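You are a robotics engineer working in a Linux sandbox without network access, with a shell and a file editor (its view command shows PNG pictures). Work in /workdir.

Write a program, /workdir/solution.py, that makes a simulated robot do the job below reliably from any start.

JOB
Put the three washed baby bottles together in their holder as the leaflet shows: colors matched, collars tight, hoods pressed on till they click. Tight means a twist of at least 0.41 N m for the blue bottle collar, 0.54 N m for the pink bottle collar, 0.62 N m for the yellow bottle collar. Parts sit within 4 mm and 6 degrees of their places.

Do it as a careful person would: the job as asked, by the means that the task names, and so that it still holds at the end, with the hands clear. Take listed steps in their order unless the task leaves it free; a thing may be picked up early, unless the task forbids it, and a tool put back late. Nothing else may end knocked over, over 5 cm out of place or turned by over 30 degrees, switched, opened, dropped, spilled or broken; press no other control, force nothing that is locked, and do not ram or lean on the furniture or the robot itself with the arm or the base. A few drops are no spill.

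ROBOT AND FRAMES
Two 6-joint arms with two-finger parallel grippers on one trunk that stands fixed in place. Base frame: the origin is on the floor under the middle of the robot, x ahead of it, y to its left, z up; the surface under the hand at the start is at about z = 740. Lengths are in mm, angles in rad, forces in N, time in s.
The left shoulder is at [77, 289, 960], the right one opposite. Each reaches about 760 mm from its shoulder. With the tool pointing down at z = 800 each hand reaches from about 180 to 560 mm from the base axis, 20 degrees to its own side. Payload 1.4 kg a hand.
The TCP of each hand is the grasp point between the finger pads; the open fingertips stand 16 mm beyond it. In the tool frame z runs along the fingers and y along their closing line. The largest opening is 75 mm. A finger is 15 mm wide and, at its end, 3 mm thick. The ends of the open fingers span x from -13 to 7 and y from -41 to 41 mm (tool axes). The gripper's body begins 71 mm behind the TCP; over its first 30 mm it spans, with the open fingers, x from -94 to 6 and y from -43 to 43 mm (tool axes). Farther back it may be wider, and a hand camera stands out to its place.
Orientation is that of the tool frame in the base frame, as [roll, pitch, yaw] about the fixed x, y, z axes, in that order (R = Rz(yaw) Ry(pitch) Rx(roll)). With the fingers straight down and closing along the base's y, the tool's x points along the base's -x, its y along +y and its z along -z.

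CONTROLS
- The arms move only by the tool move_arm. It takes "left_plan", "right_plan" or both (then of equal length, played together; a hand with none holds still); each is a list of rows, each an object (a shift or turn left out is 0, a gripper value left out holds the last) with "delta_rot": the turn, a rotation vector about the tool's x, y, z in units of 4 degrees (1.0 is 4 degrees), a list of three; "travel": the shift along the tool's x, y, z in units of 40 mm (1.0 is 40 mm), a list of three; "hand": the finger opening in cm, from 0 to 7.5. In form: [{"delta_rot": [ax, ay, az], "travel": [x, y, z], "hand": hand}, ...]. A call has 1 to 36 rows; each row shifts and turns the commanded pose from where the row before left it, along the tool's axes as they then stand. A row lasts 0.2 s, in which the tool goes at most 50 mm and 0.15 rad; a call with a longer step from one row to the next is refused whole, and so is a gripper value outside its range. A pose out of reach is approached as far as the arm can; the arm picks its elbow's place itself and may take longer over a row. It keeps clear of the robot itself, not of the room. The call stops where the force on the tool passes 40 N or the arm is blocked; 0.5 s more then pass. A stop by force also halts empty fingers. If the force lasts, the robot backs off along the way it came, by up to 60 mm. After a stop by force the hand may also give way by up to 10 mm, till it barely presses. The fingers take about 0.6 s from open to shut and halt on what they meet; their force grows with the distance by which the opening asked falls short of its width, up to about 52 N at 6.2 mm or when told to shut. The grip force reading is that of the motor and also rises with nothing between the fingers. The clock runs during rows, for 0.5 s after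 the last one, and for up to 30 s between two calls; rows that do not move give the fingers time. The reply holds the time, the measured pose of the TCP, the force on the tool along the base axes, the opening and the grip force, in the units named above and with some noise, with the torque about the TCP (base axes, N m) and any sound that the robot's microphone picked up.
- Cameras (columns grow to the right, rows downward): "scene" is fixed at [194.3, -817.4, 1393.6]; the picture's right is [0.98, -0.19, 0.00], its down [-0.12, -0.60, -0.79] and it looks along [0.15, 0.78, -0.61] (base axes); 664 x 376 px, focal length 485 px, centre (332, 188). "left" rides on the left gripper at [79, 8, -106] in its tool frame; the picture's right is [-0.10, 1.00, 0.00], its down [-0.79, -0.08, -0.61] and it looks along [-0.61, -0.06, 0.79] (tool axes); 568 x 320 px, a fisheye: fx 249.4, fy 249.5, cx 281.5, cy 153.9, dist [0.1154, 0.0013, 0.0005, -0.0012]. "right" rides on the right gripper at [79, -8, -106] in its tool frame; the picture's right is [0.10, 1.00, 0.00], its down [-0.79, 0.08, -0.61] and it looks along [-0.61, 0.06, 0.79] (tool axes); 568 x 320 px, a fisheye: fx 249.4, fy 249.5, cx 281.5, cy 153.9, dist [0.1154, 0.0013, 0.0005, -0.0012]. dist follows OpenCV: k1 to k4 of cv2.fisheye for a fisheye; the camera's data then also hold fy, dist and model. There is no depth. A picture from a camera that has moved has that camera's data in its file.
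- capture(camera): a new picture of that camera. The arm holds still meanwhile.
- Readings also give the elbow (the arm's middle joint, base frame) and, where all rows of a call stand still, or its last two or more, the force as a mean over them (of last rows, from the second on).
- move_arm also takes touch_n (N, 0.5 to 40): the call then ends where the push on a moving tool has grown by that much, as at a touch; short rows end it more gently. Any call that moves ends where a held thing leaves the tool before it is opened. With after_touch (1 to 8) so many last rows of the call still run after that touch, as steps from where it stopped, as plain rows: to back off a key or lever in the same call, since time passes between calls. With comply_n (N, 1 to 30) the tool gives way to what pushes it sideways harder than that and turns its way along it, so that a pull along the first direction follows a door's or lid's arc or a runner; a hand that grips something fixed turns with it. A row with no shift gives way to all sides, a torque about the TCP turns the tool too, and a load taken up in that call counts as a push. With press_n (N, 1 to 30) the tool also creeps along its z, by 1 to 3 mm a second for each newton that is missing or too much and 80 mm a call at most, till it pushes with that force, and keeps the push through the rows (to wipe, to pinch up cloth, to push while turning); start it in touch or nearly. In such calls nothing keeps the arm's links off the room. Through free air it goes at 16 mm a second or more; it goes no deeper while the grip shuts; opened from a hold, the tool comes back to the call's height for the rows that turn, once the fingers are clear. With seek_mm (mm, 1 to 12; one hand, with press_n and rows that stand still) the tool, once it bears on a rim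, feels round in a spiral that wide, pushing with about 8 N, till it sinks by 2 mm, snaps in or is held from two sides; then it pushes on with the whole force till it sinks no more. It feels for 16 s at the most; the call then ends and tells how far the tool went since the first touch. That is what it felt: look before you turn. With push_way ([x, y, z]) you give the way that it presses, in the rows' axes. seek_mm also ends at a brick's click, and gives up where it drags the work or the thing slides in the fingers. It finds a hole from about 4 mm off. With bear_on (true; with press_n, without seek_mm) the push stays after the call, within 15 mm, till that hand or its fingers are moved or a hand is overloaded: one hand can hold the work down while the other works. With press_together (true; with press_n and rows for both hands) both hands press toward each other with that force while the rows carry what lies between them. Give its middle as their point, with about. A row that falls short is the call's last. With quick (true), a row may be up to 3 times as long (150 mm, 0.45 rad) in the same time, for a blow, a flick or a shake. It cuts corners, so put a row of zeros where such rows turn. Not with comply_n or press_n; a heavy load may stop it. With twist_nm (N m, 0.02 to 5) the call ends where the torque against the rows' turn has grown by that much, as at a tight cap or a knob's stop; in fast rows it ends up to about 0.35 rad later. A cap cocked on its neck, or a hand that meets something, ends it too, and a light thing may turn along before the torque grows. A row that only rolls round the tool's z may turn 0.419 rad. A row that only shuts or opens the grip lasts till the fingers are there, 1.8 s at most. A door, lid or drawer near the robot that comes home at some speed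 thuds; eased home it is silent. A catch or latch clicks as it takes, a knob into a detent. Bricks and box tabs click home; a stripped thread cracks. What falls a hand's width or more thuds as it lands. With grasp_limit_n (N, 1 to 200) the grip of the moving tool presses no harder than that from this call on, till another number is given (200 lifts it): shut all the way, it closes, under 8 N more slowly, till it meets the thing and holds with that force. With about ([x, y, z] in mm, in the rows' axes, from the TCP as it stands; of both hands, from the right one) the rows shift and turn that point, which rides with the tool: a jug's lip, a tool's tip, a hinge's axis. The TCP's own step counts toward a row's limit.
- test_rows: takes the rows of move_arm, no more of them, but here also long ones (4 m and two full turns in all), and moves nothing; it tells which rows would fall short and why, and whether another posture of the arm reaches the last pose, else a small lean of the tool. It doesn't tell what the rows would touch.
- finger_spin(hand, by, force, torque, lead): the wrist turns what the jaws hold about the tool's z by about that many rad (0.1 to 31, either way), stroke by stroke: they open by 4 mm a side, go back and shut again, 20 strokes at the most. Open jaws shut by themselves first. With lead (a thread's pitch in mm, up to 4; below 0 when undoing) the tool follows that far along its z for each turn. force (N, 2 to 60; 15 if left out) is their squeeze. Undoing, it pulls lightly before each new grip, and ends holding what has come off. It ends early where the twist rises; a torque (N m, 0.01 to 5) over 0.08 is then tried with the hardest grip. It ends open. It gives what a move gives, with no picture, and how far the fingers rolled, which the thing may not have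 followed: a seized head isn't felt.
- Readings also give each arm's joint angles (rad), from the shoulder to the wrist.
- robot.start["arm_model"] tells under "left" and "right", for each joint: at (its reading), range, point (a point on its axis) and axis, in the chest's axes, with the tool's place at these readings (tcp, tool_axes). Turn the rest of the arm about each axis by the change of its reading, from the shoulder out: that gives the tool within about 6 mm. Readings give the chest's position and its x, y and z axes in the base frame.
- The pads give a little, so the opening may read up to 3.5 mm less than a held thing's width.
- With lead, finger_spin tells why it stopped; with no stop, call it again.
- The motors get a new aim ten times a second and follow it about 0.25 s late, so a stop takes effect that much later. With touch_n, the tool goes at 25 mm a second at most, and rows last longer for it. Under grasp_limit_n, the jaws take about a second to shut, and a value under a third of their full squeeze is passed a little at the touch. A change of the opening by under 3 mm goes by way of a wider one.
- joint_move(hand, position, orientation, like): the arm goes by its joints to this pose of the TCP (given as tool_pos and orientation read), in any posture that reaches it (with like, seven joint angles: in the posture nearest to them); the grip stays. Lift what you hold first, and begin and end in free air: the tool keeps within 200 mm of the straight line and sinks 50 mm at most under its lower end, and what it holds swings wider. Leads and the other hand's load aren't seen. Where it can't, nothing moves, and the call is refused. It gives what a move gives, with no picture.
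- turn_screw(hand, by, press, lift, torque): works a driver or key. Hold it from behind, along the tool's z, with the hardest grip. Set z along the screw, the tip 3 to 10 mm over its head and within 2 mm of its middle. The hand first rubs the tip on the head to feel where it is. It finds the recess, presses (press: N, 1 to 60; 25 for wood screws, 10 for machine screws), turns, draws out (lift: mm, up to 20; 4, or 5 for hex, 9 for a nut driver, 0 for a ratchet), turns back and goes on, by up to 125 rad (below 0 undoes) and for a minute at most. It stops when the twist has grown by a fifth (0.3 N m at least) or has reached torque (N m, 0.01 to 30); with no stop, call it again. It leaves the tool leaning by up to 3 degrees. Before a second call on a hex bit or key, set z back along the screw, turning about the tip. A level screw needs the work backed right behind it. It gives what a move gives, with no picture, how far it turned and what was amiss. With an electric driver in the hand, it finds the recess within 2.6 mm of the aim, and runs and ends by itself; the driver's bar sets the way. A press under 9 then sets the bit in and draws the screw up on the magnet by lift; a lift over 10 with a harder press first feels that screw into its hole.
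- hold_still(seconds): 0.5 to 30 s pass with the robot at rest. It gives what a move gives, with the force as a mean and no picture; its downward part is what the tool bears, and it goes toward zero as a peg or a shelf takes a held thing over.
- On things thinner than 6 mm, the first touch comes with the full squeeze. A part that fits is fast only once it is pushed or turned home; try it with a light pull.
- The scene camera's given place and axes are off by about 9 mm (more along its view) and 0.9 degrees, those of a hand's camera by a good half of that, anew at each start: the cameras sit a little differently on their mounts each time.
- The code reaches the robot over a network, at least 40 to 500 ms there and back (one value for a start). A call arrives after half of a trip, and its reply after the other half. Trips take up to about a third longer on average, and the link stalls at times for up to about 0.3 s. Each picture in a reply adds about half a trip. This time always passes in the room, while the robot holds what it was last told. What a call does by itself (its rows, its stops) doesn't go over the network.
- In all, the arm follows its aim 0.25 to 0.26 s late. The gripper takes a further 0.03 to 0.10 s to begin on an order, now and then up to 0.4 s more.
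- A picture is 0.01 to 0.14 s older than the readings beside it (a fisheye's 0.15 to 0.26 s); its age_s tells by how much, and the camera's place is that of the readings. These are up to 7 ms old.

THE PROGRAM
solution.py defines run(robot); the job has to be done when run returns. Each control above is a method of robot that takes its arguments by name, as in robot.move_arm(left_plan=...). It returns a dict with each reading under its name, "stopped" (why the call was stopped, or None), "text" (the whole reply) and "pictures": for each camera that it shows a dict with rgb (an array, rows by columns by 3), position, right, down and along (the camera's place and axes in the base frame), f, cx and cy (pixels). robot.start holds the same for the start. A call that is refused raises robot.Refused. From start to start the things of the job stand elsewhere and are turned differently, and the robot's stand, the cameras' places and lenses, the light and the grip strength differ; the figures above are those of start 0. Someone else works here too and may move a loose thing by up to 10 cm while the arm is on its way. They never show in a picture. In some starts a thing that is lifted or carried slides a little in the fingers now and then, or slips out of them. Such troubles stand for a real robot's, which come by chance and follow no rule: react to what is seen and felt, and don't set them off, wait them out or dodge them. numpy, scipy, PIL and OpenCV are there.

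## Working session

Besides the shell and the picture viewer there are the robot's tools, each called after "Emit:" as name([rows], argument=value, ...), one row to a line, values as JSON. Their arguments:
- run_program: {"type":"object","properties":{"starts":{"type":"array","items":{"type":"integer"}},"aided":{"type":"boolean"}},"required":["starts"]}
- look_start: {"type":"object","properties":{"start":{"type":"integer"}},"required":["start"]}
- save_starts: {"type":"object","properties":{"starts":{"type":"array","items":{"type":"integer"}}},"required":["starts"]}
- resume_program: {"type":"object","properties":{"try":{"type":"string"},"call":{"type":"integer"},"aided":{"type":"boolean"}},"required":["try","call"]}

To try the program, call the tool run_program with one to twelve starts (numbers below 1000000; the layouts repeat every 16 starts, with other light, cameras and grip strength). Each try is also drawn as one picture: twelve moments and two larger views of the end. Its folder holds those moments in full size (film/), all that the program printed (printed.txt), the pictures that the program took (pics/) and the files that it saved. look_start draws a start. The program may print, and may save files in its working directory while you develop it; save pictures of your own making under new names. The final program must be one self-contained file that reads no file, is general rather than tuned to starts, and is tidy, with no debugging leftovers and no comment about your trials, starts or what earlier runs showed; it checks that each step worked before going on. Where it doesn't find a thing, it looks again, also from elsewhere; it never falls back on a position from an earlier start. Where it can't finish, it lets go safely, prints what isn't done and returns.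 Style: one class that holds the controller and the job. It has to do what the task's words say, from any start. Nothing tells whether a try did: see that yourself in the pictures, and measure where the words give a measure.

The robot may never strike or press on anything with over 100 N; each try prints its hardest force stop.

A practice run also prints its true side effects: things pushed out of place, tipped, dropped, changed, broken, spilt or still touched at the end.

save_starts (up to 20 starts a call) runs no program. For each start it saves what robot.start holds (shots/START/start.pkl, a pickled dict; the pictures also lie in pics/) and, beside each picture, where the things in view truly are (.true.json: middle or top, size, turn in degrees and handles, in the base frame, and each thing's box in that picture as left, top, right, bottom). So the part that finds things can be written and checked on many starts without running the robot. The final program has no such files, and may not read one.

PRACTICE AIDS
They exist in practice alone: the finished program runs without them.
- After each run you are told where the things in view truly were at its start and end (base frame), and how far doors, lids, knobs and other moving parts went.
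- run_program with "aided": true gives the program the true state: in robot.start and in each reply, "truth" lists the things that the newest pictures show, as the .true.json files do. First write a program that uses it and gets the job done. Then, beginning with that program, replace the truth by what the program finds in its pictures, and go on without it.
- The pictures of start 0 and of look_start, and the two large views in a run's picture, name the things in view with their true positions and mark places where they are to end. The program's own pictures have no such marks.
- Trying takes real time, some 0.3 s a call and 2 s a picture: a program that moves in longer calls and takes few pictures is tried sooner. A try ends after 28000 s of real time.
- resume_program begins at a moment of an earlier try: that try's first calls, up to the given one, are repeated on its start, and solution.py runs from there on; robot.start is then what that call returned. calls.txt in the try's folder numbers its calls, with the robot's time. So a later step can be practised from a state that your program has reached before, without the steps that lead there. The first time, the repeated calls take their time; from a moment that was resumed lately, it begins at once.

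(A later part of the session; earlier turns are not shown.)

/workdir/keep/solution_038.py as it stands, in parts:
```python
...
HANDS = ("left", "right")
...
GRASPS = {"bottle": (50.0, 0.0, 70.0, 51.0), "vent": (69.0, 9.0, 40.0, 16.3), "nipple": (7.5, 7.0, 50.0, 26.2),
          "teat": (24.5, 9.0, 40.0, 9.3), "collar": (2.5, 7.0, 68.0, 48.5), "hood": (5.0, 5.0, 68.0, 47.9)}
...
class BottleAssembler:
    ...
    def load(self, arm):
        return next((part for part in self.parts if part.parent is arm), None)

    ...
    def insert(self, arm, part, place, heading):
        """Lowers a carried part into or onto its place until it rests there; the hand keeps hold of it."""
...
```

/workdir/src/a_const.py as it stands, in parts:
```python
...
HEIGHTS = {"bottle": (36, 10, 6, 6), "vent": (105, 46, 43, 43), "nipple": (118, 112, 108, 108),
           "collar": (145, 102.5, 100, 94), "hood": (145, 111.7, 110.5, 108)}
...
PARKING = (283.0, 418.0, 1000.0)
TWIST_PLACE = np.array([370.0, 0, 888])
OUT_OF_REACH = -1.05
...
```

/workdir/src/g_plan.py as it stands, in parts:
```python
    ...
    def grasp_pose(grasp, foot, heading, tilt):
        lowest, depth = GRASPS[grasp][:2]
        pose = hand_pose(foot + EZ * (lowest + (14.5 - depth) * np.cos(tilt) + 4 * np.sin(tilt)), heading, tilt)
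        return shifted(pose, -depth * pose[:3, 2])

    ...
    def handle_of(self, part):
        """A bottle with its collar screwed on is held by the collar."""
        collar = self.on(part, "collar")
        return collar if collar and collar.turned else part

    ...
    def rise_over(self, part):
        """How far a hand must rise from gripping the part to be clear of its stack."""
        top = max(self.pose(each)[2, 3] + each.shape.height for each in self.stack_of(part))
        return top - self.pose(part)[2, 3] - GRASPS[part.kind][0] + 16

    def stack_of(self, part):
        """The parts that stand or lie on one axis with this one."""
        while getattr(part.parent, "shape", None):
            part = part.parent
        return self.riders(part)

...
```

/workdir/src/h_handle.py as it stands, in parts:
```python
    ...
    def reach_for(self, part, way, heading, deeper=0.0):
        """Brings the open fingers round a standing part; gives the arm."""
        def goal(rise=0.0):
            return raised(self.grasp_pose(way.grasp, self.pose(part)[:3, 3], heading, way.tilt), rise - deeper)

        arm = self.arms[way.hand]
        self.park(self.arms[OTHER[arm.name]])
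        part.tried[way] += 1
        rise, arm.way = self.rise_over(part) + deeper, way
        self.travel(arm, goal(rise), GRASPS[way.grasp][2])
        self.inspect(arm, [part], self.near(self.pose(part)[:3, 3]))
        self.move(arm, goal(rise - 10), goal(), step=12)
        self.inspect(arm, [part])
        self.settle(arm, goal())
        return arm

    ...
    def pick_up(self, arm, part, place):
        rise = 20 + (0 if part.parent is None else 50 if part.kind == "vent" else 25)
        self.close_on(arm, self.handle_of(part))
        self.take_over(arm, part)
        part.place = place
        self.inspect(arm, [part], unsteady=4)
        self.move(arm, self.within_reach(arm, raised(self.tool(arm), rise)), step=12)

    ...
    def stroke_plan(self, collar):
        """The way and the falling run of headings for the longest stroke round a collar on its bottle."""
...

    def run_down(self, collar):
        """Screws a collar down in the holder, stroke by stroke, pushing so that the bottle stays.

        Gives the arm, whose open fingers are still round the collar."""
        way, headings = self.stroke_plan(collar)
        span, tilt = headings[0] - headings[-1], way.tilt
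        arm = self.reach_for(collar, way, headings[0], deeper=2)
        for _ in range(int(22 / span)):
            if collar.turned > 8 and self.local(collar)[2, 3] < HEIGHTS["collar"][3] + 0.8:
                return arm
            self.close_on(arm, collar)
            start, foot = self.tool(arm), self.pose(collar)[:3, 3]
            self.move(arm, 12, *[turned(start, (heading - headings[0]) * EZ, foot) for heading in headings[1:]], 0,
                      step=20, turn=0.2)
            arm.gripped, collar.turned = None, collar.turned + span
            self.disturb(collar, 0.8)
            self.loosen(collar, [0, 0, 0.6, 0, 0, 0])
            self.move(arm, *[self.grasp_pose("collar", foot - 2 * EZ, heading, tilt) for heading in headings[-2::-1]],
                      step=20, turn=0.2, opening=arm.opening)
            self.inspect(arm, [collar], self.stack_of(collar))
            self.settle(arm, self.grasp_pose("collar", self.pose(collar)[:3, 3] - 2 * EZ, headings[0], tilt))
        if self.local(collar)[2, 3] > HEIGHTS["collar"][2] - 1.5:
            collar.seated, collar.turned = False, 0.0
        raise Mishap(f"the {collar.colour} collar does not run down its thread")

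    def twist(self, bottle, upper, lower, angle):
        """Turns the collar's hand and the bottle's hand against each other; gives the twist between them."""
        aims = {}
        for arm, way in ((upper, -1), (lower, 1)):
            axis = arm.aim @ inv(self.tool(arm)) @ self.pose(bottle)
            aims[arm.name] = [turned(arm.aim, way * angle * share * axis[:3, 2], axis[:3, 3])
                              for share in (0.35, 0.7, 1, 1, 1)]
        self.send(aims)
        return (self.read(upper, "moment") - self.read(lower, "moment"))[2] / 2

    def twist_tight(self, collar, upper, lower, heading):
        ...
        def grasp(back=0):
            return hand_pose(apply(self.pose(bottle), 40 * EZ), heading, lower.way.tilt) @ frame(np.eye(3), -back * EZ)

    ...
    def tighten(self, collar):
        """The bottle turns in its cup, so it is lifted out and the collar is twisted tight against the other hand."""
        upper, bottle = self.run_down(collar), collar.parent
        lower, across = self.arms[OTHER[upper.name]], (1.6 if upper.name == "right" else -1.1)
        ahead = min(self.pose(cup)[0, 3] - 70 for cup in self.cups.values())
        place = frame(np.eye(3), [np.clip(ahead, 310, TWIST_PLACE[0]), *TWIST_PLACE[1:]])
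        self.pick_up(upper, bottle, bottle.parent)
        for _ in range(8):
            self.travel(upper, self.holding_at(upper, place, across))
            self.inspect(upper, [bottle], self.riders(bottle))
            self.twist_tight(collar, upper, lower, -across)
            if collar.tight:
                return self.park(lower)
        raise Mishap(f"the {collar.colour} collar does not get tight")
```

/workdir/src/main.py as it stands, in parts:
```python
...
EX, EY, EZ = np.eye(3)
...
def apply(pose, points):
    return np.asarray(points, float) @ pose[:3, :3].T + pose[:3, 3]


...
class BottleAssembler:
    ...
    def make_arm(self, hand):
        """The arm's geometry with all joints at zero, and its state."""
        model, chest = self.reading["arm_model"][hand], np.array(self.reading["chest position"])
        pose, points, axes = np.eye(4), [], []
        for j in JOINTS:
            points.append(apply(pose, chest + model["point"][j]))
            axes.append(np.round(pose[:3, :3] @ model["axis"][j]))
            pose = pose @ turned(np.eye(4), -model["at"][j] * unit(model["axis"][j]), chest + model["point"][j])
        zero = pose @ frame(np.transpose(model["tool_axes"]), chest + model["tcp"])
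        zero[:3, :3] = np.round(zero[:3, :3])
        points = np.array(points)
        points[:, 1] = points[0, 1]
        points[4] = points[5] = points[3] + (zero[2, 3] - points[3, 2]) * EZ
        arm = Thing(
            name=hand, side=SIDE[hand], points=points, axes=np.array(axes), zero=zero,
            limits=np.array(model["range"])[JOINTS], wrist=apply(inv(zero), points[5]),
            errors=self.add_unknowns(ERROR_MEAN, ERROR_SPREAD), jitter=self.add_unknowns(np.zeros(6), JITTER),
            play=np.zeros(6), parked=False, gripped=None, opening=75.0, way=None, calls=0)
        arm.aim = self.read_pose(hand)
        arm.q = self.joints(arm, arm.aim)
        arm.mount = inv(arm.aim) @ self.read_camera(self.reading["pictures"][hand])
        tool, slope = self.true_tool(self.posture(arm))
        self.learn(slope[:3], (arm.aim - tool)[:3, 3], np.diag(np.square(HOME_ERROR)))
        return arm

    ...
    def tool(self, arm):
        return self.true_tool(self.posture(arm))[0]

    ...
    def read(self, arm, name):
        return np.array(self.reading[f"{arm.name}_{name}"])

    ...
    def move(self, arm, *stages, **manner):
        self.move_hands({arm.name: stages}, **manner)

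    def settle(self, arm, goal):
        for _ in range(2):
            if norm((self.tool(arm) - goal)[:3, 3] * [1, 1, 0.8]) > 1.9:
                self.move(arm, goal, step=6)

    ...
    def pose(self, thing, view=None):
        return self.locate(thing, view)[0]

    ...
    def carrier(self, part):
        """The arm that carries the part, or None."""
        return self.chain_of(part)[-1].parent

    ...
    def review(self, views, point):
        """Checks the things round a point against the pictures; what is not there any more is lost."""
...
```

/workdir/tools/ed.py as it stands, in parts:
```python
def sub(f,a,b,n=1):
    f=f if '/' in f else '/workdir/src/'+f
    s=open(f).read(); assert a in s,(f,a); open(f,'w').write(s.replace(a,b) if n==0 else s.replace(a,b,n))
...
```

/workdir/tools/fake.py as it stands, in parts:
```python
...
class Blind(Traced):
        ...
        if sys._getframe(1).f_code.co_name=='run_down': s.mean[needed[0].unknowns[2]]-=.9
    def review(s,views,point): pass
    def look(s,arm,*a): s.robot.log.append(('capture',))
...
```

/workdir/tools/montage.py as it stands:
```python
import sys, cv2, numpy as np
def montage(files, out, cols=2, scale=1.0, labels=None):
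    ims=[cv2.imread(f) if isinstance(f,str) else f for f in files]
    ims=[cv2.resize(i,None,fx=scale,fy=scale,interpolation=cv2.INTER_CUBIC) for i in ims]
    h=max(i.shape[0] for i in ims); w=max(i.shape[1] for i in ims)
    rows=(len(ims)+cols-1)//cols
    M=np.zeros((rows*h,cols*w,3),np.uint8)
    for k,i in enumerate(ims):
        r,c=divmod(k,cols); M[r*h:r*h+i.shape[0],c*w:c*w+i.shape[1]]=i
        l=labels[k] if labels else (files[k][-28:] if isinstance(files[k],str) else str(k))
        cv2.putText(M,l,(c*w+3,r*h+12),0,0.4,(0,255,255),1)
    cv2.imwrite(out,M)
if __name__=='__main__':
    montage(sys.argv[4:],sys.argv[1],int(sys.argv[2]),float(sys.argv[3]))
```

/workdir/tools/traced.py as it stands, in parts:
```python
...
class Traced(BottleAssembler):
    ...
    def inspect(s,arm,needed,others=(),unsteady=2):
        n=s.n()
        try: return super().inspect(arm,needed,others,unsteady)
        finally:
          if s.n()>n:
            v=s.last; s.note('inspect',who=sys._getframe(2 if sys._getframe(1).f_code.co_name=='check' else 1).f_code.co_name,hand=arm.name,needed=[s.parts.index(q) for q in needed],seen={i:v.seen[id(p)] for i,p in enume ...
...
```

View /workdir/view/a.png

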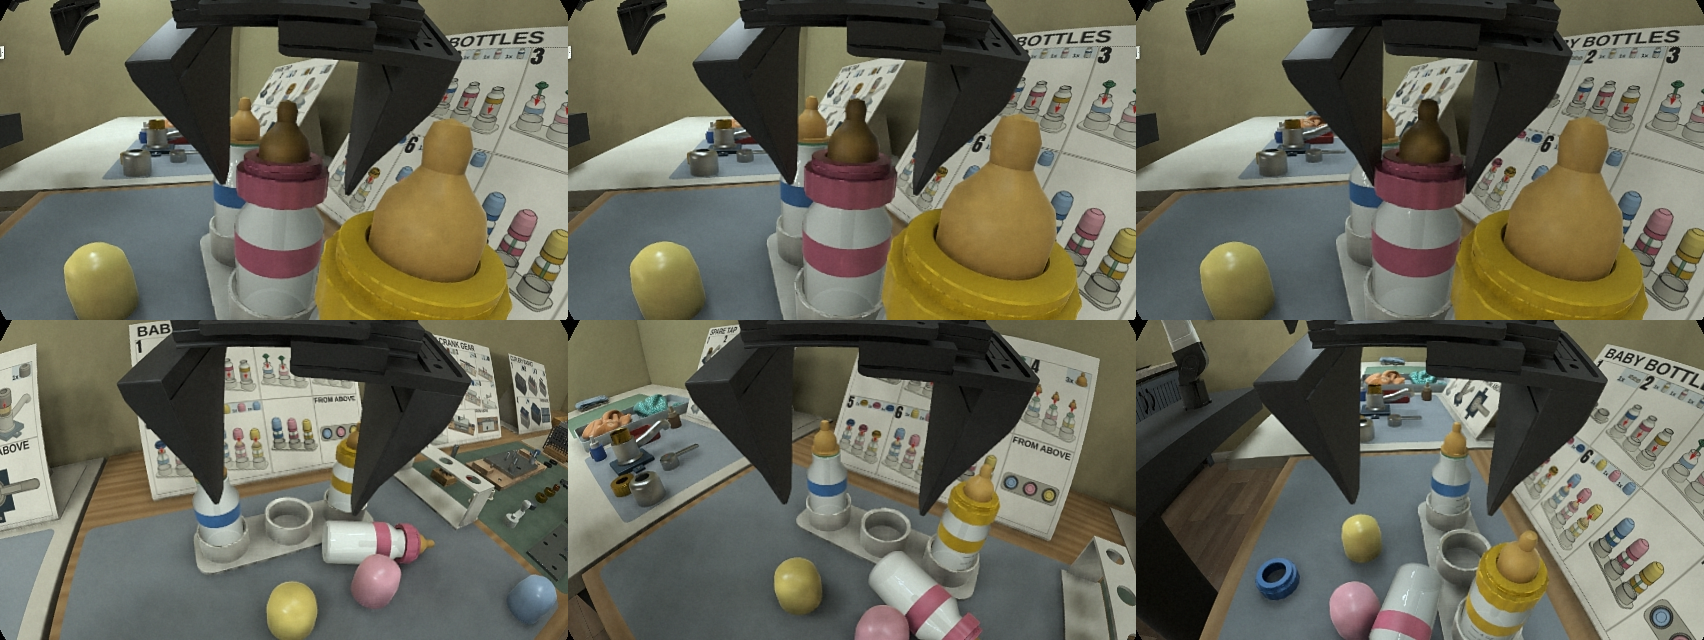

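```bash
cd /workdir; cat src/g_plan.py
```

```text
    # ---------------------------------------------------------------- planning

    def riders(self, thing):
        """The thing and all parts that it carries."""
        return [thing] + [rider for part in self.parts if part.parent is thing for rider in self.riders(part)]

    def obstacles(self, ignore=()):
        """Rounded blocks on the table, as rows of x, y, heading, half length, half width, rounding and top."""
        carried = [part for arm in self.arms.values() for part in self.riders(arm)]
        rows = []
        for part in self.parts + self.stands:
            pose = self.pose(part)
            if part in ignore or part in carried:
                continue
            if part.shape:
                half = pose[:3, 2] * part.shape.height / 2
                middle, sideways = pose[:3, 3] + half, norm(pose[:2, 2])
                rows.append([*middle[:2], np.arctan2(half[1], half[0]), norm(half[:2]), 0, part.shape.radius,
                             middle[2] + abs(half[2]) + part.shape.radius * sideways])
            else:
                length, width, height = BLOCKS[part.kind]
                rows.append([*pose[:2, 3], np.arctan2(pose[1, 0], pose[0, 0]), length, width, 0, TABLE + height])
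        return np.array(rows + self.surroundings + ROBOT_STAND)

    def note_surroundings(self):
        """The free table lies among the parts; the neighbours' work stands on either side of them."""
        feet = np.float32([self.pose(part)[:2, 3] for part in self.parts])
        self.ground = cv2.convexHull(feet)
        self.surroundings = [[500, y, 0, 500, 300, 0, 830] for y in (feet[:, 1].max() + 380, feet[:, 1].min() - 380)]

    def balls(self, arm, opening, load=True):
        """Balls, in the tool's frame, that fill the hand, and what it carries."""
        finger = FINGER_BALLS + [0, opening / 2, 0, 0]
        balls = [finger, finger * [1, -1, 1, 1], BODY_BALLS]
        for part in self.riders(arm)[1:] if load else ():
            rim = [(part.shape.radius * np.cos(angle), part.shape.radius * np.sin(angle), height)
                   for angle in np.arange(8) * np.pi / 4 for height in (0, part.shape.height)]
            balls.append(np.c_[apply(inv(self.tool(arm)) @ self.pose(part), rim), np.zeros(len(rim))])
        return np.vstack(balls)

    @staticmethod
    def gaps(pose, balls, obstacles):
        """For each ball and obstacle, the room between them sideways and upward."""
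        points = apply(pose, balls[:, :3])
        x, y, heading, length, width, rounding, top = obstacles.T
        local = ((points[:, 0] + 1j * points[:, 1])[:, None] - x - 1j * y) * np.exp(-1j * heading)
        aside = np.hypot(np.maximum(abs(local.real) - length, 0), np.maximum(abs(local.imag) - width, 0))
        return aside - rounding - balls[:, 3:], points[:, 2:] - top - balls[:, 3:]

    @staticmethod
    def grasp_pose(grasp, foot, heading, tilt):
        lowest, depth = GRASPS[grasp][:2]
        pose = hand_pose(foot + EZ * (lowest + (14.5 - depth) * np.cos(tilt) + 4 * np.sin(tilt)), heading, tilt)
        return shifted(pose, -depth * pose[:3, 2])

    @staticmethod
    def bearing(arm, point):
        return np.arctan2(point[1] - arm.points[0, 1], point[0] - arm.points[0, 0])

    def ease(self, arm, pose, balls, obstacles, rise):
        """Up to 1, how well the hand fits at pose and rise above it; below 0 it collides or cannot reach."""
        leeway = min(self.leeway(arm, pose), self.leeway(arm, raised(pose, rise)))
        if leeway < 0:
            return leeway - 1
        aside, above = self.gaps(pose, balls, obstacles)
        over_table = apply(pose, BODY_BALLS[-1, :3])[2] - BODY_BALLS[-1, 3] - TABLE
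        return min(1, leeway / 0.1, np.maximum(aside - 1, 2.5 * above).min() / 18, (over_table + 7) / 18)

    def obstacles_to_come(self, ignore):
        """The obstacles as they will be with the bottles in the holder."""
        bottles = [[*self.pose(cup)[:2, 3], 0, 0, 0, 26, TABLE + 120] for cup in self.cups.values()]
        return np.vstack([self.obstacles(ignore), bottles])

    def approaches(self, grasp, foot, rise, obstacles, rock=0.0):
        """For each hand and tilt, headings from which a part at foot might be held, and the ease of each."""
        def ease(heading):
            pose = self.grasp_pose(grasp, foot, heading, tilt)
            poses = [pose] + [turned(pose, -rock * pose[:3, 1], foot)] * (rock > 0)
            return min(self.ease(arm, each, balls, obstacles, rise) for each in poses)

        table = {}
        for (hand, arm), tilt in product(self.arms.items(), TILTS):
            balls, headings = self.balls(arm, GRASPS[grasp][2], load=False), self.bearing(arm, foot) + SWINGS
            table[Way(hand, tilt, grasp)] = headings, np.array([ease(heading) for heading in headings])
        return table

    def best_approaches(self, *where):
        return {way: (ease[best], headings[best])
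                for way, (headings, ease) in self.approaches(*where).items()
                for best in [(ease - 0.12 * abs(SWINGS)).argmax()]}

    def ways_at(self, kind, *where):
        """The ways to take up or put down a part. Where the hand cannot get low, a nipple is held by its teat."""
        by_teat = self.best_approaches("teat", *where) if kind == "nipple" else {}
        return self.best_approaches(kind, *where) | {
            way: (min(ease, ease / 2), heading) for way, (ease, heading) in by_teat.items()}

    def handle_of(self, part):
        """A bottle with its collar screwed on is held by the collar."""
        collar = self.on(part, "collar")
        return collar if collar and collar.turned else part

    def handle_height(self, part):
        return 0 if self.handle_of(part) is part else HEIGHTS["collar"][3]

    def ways_from(self, part, obstacles=None):
        """For each way, the ease and heading for taking a part; a way that was tried counts for less."""
        handle = self.handle_of(part)
        ways = self.ways_at(handle.kind, self.pose(handle)[:3, 3], self.rise_over(handle),
                            self.obstacles(self.stack_of(part)) if obstacles is None else obstacles)
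        return {way: (ease - 0.15 * handle.tried[way], heading) for way, (ease, heading) in ways.items()}

    def ways_to(self, part, place):
        clear, _, rest, _ = HEIGHTS[part.kind]
        foot = apply(self.pose(place), (rest + self.handle_height(part)) * EZ)
        return self.best_approaches(self.handle_of(part).kind, foot, clear - rest + 15,
                                    self.obstacles(self.stack_of(place)), WAYS_IN[part.kind][0][2])

    def rise_over(self, part):
        """How far a hand must rise from gripping the part to be clear of its stack."""
        top = max(self.pose(each)[2, 3] + each.shape.height for each in self.stack_of(part))
        return top - self.pose(part)[2, 3] - GRASPS[part.kind][0] + 16

    def stack_of(self, part):
        """The parts that stand or lie on one axis with this one."""
        while getattr(part.parent, "shape", None):
            part = part.parent
        return self.riders(part)

    @staticmethod
    def route(sources, targets):
        """The best way for both ends of a move."""
        def merit(way):
            eases = sources[way][0], targets[way][0]
            return min(eases) + 0.1 * sum(eases) - 0.3 * abs(way.tilt - 0.5)
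        way = max((way for way in sources if way in targets), key=merit)
        return SimpleNamespace(way=way, take=sources[way][1], give=targets[way][1], merit=merit(way),
                               ease=min(sources[way][0], targets[way][0]))

    def within_reach(self, arm, pose):
        inward = unit((arm.points[0] - pose[:3, 3]) * [1, 1, 0])
        way = np.sign(norm((arm.points[0] - pose[:3, 3])[:2]) - 270)
        tries = (shifted(pose, way * inward * distance) for distance in range(0, 200, 4))
        return next((each for each in tries if self.leeway(arm, each) > 0.025), pose)

    def lifted(self, pose, balls, obstacles):
        """The pose raised until the balls are clear of all that stands below and close beside them."""
        aside, above = self.gaps(pose, balls, obstacles)
        return raised(pose, (14 - above[aside < 14]).max(initial=0))

    def way_over(self, arm, goal, opening):
        """Poses that lead the hand and its load up, round the arm's base over all things, and down to goal."""
        start, pivot = self.tool(arm), arm.points[0]
        obstacles, balls = self.obstacles(), self.balls(arm, opening)
        swing = self.bearing(arm, goal[:3, 3]) - self.bearing(arm, start[:3, 3])
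        end, span = turned(goal, -swing * EZ, pivot), norm((goal - start)[:2, 3])
        count = int(max(span / 28, (norm(rotvec(end[:3, :3] @ start[:3, :3].T)) + abs(swing)) / 0.1)) + 2
        path = [self.lifted(turned(blend(start, end, share), swing * share * EZ, pivot), balls, obstacles)
                for share in np.linspace(0, 1, count)]
        ends = [self.within_reach(arm, path[0]), self.within_reach(arm, path[-1])]
        if span > 60:
            path = [raised(pose, max(0, CRUISE - (apply(pose, balls[:, :3])[:, 2] - balls[:, 3]).min()))
                    for pose in path]
        heights = np.array([self.lifted(self.within_reach(arm, pose), balls, obstacles)[2, 3] for pose in path])
        heights = np.minimum(np.maximum.accumulate(heights), np.maximum.accumulate(heights[::-1])[::-1])
        path = [self.within_reach(arm, raised(pose, height - pose[2, 3])) for pose, height in zip(path, heights)]
        return [ends[0], *path, ends[1], goal]
```

```bash
cd /workdir; export PYTHONWARNINGS=ignore
cat > /tmp/sl.py <<'EOF'
import sys; sys.path.insert(0,'/workdir/tools')
from show import *
rows=[]
for d in sorted(glob.glob('runs/031_start*')+glob.glob('runs/029_start*')):
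    try: E=pickle.load(open(d+'/events.pkl','rb'))
    except Exception as x: continue
    if not rows: print([e for e in E if e['tag']=='inspect'][5].keys())
    last=None
    for e in E:
        if e['tag']!='inspect': continue
        held=[p for p in e['parts'] if p[3] in HANDS]
        if not held or held[0][3]!=e['hand']:
            if not held: last=None
            continue
        p=held[0]; L=inv(e['camera'])@p[2]
        h=GRASPS[p[0]][0] if e['who']!='tighten' else 100
        if last and last[0]==p[:2]:
            rows.append((norm((L-last[1])[:3,3]),np.degrees(np.arccos(min(1,L[:3,2]@last[1][:3,2]))),((L-last[1])[:3,3]@L[:3,2]),d,e['call'],e['who'],last[2],p[0]))
        last=(p[:2],L,e['who'])
from collections import defaultdict
G=defaultdict(list)
for r in rows: G[r[7],r[6],r[5]].append(r)
for k,v in sorted(G.items()):
    ax=np.array([r[2] for r in v]); ang=np.array([r[1] for r in v])
    print(k,len(v),'axial min %.1f med %.1f max %.1f'%(ax.min(),np.median(ax),ax.max()),'angle med %.1f max %.1f'%(np.median(ang),ang.max()))
for r in sorted(rows,key=lambda r:r[2])[:12]: print('%.1f %.1f %.1f'%r[:3],r[3:])
EOF
python /tmp/sl.py
```

```text
dict_keys(['who', 'hand', 'needed', 'seen', 'truth', 'pic', 'camera', 'openings', 'parts', 'tools', 'tag', 'call', 't'])
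('bottle', 'insert', 'insert') 262 axial min -0.9 med -0.0 max 0.7 angle med 0.1 max 4.8
('bottle', 'pick_up', 'insert') 66 axial min -8.4 med 0.1 max 0.8 angle med 0.2 max 2.7
('bottle', 'pick_up', 'tighten') 65 axial min -10.9 med 0.2 max 2.2 angle med 0.4 max 1.6
('bottle', 'tighten', 'insert') 65 axial min -0.5 med 0.1 max 0.9 angle med 0.3 max 3.1
('bottle', 'tighten', 'tighten') 33 axial min -0.2 med 0.4 max 1.1 angle med 0.5 max 1.5
('collar', 'insert', 'insert') 197 axial min -0.7 med 0.0 max 0.7 angle med 0.2 max 1.1
('collar', 'insert', 'set_down') 1 axial min 0.2 med 0.2 max 0.2 angle med 0.3 max 0.3
('collar', 'pick_up', 'insert') 66 axial min -1.6 med 0.0 max 0.5 angle med 0.3 max 0.6
('hood', 'insert', 'insert') 139 axial min -0.7 med 0.0 max 0.8 angle med 0.1 max 0.6
('hood', 'pick_up', 'insert') 62 axial min -0.4 med 0.1 max 0.7 angle med 0.1 max 0.4
('hood', 'pick_up', 'set_down') 1 axial min -0.2 med -0.2 max -0.2 angle med 0.2 max 0.2
('nipple', 'insert', 'insert') 140 axial min -0.8 med -0.0 max 0.9 angle med 0.1 max 0.5
('nipple', 'pick_up', 'insert') 66 axial min -0.8 med 0.0 max 1.2 angle med 0.2 max 0.6
('nipple', 'pick_up', 'set_down') 4 axial min -0.2 med -0.2 max 0.5 angle med 0.1 max 0.2
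('vent', 'insert', 'insert') 136 axial min -0.9 med -0.0 max 0.6 angle med 0.2 max 1.2
('vent', 'pick_up', 'insert') 68 axial min -0.6 med -0.0 max 1.2 angle med 0.1 max 0.6
11.2 1.6 -10.9 ('runs/029_start37', 367, 'tighten', 'pick_up', 'bottle')
8.5 2.7 -8.4 ('runs/029_start37', 58, 'insert', 'pick_up', 'bottle')
1.9 0.4 -1.6 ('runs/031_start53', 392, 'insert', 'pick_up', 'collar')
2.9 1.8 -1.6 ('runs/031_start52', 57, 'insert', 'pick_up', 'bottle')
0.9 0.8 -0.9 ('runs/031_start43', 113, 'insert', 'insert', 'vent')
1.0 0.1 -0.9 ('runs/029_start37', 60, 'insert', 'insert', 'bottle')
1.0 0.1 -0.8 ('runs/029_start41', 183, 'insert', 'insert', 'nipple')
1.0 0.0 -0.8 ('runs/031_start47', 167, 'insert', 'pick_up', 'nipple')
0.8 1.1 -0.8 ('runs/031_start45', 130, 'insert', 'insert', 'vent')
0.8 0.2 -0.7 ('runs/031_start51', 444, 'insert', 'insert', 'hood')
0.7 0.6 -0.7 ('runs/031_start49', 96, 'insert', 'insert', 'vent')
0.8 0.5 -0.7 ('runs/031_start44', 119, 'insert', 'insert', 'vent')
```

```bash
cd /workdir; export PYTHONWARNINGS=ignore; grep -n "def make_arm" -A14 src/b_kin.py; cat tools/wrapper.py; cat > /tmp/e3.py <<'EOF'
import sys; sys.path.insert(0,'/workdir/tools')
from ed import sub
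sub('src/g_plan.py','''        return 0 if self.handle_of(part) is part else HEIGHTS["collar"][3]
''','''        arm = self.carrier(part)
        return 0 if self.handle_of(part) is part else HEIGHTS["collar"][3] - (arm.deeper if arm else 0)
''')
sub('src/h_handle.py','''        rise, arm.way = self.rise_over(part) + deeper, way
''','''        rise, arm.way, arm.deeper = self.rise_over(part) + deeper, way, deeper
''')
sub('src/h_handle.py','''    def run_down(self, collar):
''','''    def run_down(self, collar, way, headings):
''')
sub('src/h_handle.py','''        way, headings = self.stroke_plan(collar)
        span, tilt''','''        span, tilt''')
sub('src/h_handle.py','''    def twist(self, bottle, upper, lower, angle):
''','''    def reach_deeper(self, arm, collar, headings):
        """Takes the open fingers well down round a collar, as room allows, for a sure hold of the hanging bottle."""
        def goal(deeper, heading):
            return self.grasp_pose("collar", self.pose(collar)[:3, 3] - deeper * EZ, heading, arm.way.tilt)

        def merit(deeper, heading):
            ease = self.ease(arm, goal(deeper, heading), balls, obstacles, 45)
            return min(ease, 0.5) + 0.02 * deeper - 0.03 * (headings[0] - heading)

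        balls, obstacles = self.balls(arm, arm.opening), self.obstacles(self.stack_of(collar))
        arm.deeper, heading = max(product((2, 5, 8, 11), headings), key=lambda option: merit(*option))
        self.move(arm, *(goal(2, each) for each in headings[headings >= heading]), goal(arm.deeper, heading), step=12)
        self.inspect(arm, [collar], self.stack_of(collar))
        self.settle(arm, goal(arm.deeper, heading))

    def twist(self, bottle, upper, lower, angle):
''')
sub('src/h_handle.py','''apply(self.pose(bottle), 40 * EZ)''','''apply(self.pose(bottle), 32 * EZ)''')
sub('src/h_handle.py','''        upper, bottle = self.run_down(collar), collar.parent
''','''        way, headings = self.stroke_plan(collar)
        upper, bottle = self.run_down(collar, way, headings), collar.parent
''')
sub('src/h_handle.py','''        self.pick_up(upper, bottle, bottle.parent)
''','''        self.reach_deeper(upper, collar, headings)
        self.pick_up(upper, bottle, bottle.parent)
''')
sub('src/a_const.py','[370.0, 0, 888]','[370.0, 0, 896]')
EOF
python /tmp/e3.py; grep -n "TWIST_PLACE" src/[a-i]_*.py; grep -n "run_down\|tighten" tools/traced.py tools/dev.py
```

```text
3:    def make_arm(self, hand):
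4-        """The arm's geometry with all joints at zero, and its state."""
5-        model, chest = self.reading["arm_model"][hand], np.array(self.reading["chest position"])
6-        pose, points, axes = np.eye(4), [], []
7-        for j in JOINTS:
8-            points.append(apply(pose, chest + model["point"][j]))
9-            axes.append(np.round(pose[:3, :3] @ model["axis"][j]))
10-            pose = pose @ turned(np.eye(4), -model["at"][j] * unit(model["axis"][j]), chest + model["point"][j])
11-        zero = pose @ frame(np.transpose(model["tool_axes"]), chest + model["tcp"])
12-        zero[:3, :3] = np.round(zero[:3, :3])
13-        points = np.array(points)
14-        points[:, 1] = points[0, 1]
15-        points[4] = points[5] = points[3] + (zero[2, 3] - points[3, 2]) * EZ
16-        arm = Thing(
17-            name=hand, side=SIDE[hand], points=points, axes=np.array(axes), zero=zero,
import sys; sys.path.insert(0,'/workdir/tools')
from traced import go
def run(robot): go(robot)
src/a_const.py:78:TWIST_PLACE = np.array([370.0, 0, 896])
src/h_handle.py:183:            spot = grid[(np.minimum(room, 70) - 0.02 * norm(grid - TWIST_PLACE, axis=1)).argmax()]
src/h_handle.py:313:        place = frame(np.eye(3), [np.clip(ahead, 310, TWIST_PLACE[0]), *TWIST_PLACE[1:]])
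tools/traced.py:43:for name in('fetch','insert','press_again','set_down','run_down','tighten','twist','press_home','close_on','find_again','get_clear','check_all','lose','next_step','set_upright','look_everywhere'):
```

```bash
cd /workdir; export PYTHONWARNINGS=ignore; sed -n 16,24p src/b_kin.py; python - <<'EOF'
import re
s=open('/workdir/src/b_kin.py').read()
assert s.count('way=None')==1, s.count('way=None')
s=s.replace('way=None','way=None, deeper=0')
open('/workdir/src/b_kin.py','w').write(s)
s=open('/workdir/tools/fake.py').read()
s=s.replace("    def review(s,views,point): pass","    def reach_deeper(s,arm,collar,h):\n        super().reach_deeper(arm,collar,h); T=s.tool(arm); print('deeper',arm.name,arm.deeper,arm.way.tilt,'ease %.2f'%s.ease(arm,T,s.balls(arm,68),s.obstacles(s.stack_of(collar)),45))\n    def review(s,views,point): pass")
open('/workdir/tools/fake.py','w').write(s)
EOF
python tools/build.py; awk 'length>120' src/main.py; (python tools/fake.py 8 > /tmp/o1.txt 2>&1 &  python tools/fake.py 9 > /tmp/o2.txt 2>&1; wait); cut -c1-260 /tmp/o1.txt /tmp/o2.txt
```

```text
        arm = Thing(
            name=hand, side=SIDE[hand], points=points, axes=np.array(axes), zero=zero,
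            limits=np.array(model["range"])[JOINTS], wrist=apply(inv(zero), points[5]),
            errors=self.add_unknowns(ERROR_MEAN, ERROR_SPREAD), jitter=self.add_unknowns(np.zeros(6), JITTER),
            play=np.zeros(6), parked=False, gripped=None, opening=75.0, way=None, calls=0)
        arm.aim = self.read_pose(hand)
        arm.q = self.joints(arm, arm.aim)
        arm.mount = inv(arm.aim) @ self.read_camera(self.reading["pictures"][hand])
        tool, slope = self.true_tool(self.posture(arm))
1869 lines
deeper right 11 0.78 ease 1.00
deeper left 11 0.86 ease 0.60
deeper right 11 0.5 ease 0.68
8 [] calls 470 sim s 864 cpu 94 {'park': 8.84, 'lee': 0.02, 'reach_for': 4.38, 'set_down': 13.97, 'insert': 7.13, 'tighten': 11.81, 'twist_tight': 40.08, 'look_from': 8.32} ['right amber nipple '] hard ['amber nipple pink cup right 0.86 teat take 0.28 give 0.3
deeper left 11 0.5 ease 0.75
deeper left 11 0.5 ease 0.87
deeper right 11 0.94 ease 0.66
9 [] calls 467 sim s 834 cpu 44 {'park': 10.14, 'lee': 0.03, 'reach_for': 4.21, 'insert': 0.41, 'tighten': 14.17, 'twist_tight': 48.25, 'look_from': 65.14} [] hard [] 18
```

```bash
cd /workdir; cp tools/wrapper.py solution.py
```

```text
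(no output)
```

Emit:
run_program(starts=[88,20006], aided=true)

```text
start 88: the program ran to its end; ended at 1474 s after 628 calls; force stops 0; side effects: none; picture: runs/039_start88/film.png
truly, at the start (base frame, mm): bottle holder middle [600.0, -86.0, 758.0], turned -90.0 degrees; blue baby bottle middle [633.0, 95.0, 792.0], turned 88.0 degrees; bottle vent middle [533.0, -363.0, 789.0], turned -90.0 degrees; bottle nipple middle [509.0, 67.0, 758.0], turned -1.0 degrees; pink baby bottle middle [400.0, 166.0, 792.0], turned -62.0 degrees; bottle vent middle [591.0, -363.0, 789.0], turned -90.0 degrees; bottle nipple middle [680.0, -27.0, 758.0], turned -69.0 degrees; yellow baby bottle middle [557.0, 176.0, 792.0], turned -32.0 degrees; bottle vent middle [649.0, -362.0, 789.0], turned -90.0 degrees; bottle nipple middle [438.0, -266.0, 758.0], turned 17.0 degrees; blue bottle collar middle [380.0, -92.0, 750.0], turned -97.0 degrees; blue bottle hood middle [361.0, -313.0, 764.0], turned -163.0 degrees; pink bottle collar middle [432.0, 69.0, 750.0], turned -89.0 degrees; pink bottle hood middle [493.0, -149.0, 764.0], turned -170.0 degrees; yellow bottle collar middle [364.0, -6.0, 750.0], turned -94.0 degrees; yellow bottle hood middle [481.0, -43.0, 764.0], turned 24.0 degrees
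truly, at the end (base frame, mm): bottle holder middle [601.0, -87.0, 758.0], turned -90.0 degrees; blue baby bottle middle [600.0, 1.0, 798.0], turned 57.0 degrees; bottle nipple middle [600.0, -87.0, 872.0], turned 36.0 degrees; pink baby bottle middle [600.0, -87.0, 798.0], turned -35.0 degrees; bottle nipple middle [599.0, 1.0, 872.0], turned -16.0 degrees; yellow baby bottle middle [601.0, -175.0, 798.0], turned -92.0 degrees; bottle nipple middle [601.0, -175.0, 872.0], turned -16.0 degrees; blue bottle collar middle [600.0, 1.0, 850.0], turned 117.0 degrees; blue bottle hood middle [600.0, 1.0, 878.0], turned -147.0 degrees; pink bottle collar middle [600.0, -87.0, 850.0], turned 98.0 degrees; pink bottle hood middle [600.0, -87.0, 878.0], turned 176.0 degrees; yellow bottle collar middle [601.0, -175.0, 850.0], turned 6.0 degrees; yellow bottle hood middle [601.0, -175.0, 878.0], turned 6.0 degrees; gear top plate middle [378.0, -499.0, 748.0], turned -92.0 degrees; spare window crank middle [472.0, -482.0, 755.0], turned -86.0 degrees; crank cap middle [475.0, -567.0, 746.0], turned -90.0 degrees
628 All three bottles are put together.
calls 628 real 3343 cpu 168

start 20006: the program ran to its end; ended at 1596 s after 710 calls; force stops 0; side effects: none; picture: runs/039_start20006/film.png
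truly, at the start (base frame, mm): bottle holder middle [612.0, 44.0, 758.0], turned -85.0 degrees; blue baby bottle middle [486.0, 132.0, 792.0], turned -53.0 degrees; bottle vent middle [508.0, -312.0, 789.0], turned -92.0 degrees; bottle nipple middle [751.0, 194.0, 758.0], turned 42.0 degrees; pink baby bottle middle [529.0, 218.0, 792.0], turned -91.0 degrees; bottle vent middle [566.0, -313.0, 789.0], turned -92.0 degrees; bottle nipple middle [478.0, -9.0, 758.0], turned -154.0 degrees; yellow baby bottle middle [357.0, 218.0, 792.0], turned -141.0 degrees; bottle vent middle [624.0, -315.0, 789.0], turned -92.0 degrees; bottle nipple middle [326.0, -48.0, 758.0], turned 176.0 degrees; blue bottle collar middle [364.0, -122.0, 750.0], turned -87.0 degrees; blue bottle hood middle [589.0, -185.0, 764.0], turned 131.0 degrees; pink bottle collar middle [361.0, 112.0, 750.0], turned -76.0 degrees; pink bottle hood middle [507.0, -173.0, 764.0], turned -75.0 degrees; yellow bottle collar middle [374.0, 40.0, 750.0], turned -89.0 degrees; yellow bottle hood middle [484.0, -90.0, 764.0], turned -78.0 degrees
truly, at the end (base frame, mm): bottle holder middle [607.0, 43.0, 758.0], turned -86.0 degrees; blue baby bottle middle [600.0, 131.0, 798.0], turned -33.0 degrees; pink baby bottle middle [608.0, 42.0, 798.0], turned -20.0 degrees; yellow baby bottle middle [613.0, -45.0, 798.0], turned -154.0 degrees; blue bottle collar middle [600.0, 131.0, 850.0], turned 152.0 degrees; blue bottle hood middle [600.0, 131.0, 878.0], turned -180.0 degrees; pink bottle collar middle [608.0, 42.0, 850.0], turned -171.0 degrees; pink bottle hood middle [608.0, 42.0, 878.0], turned -38.0 degrees; yellow bottle collar middle [613.0, -45.0, 850.0], turned 69.0 degrees; yellow bottle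 hood middle [613.0, -45.0, 878.0], turned -47.0 degrees; gear top plate middle [378.0, -449.0, 748.0], turned -92.0 degrees; cartridge nut middle [435.0, 435.0, 752.0], turned -90.0 degrees; tap dome middle [460.0, 355.0, 762.0], turned -90.0 degrees; spare window crank middle [472.0, -432.0, 755.0], turned -86.0 degrees; crank cap middle [475.0, -517.0, 746.0], turned -90.0 degrees; gear cover middle [378.0, -649.0, 752.0], turned -90.0 degrees
710 All three bottles are put together.
calls 710 real 3591 cpu 157
```

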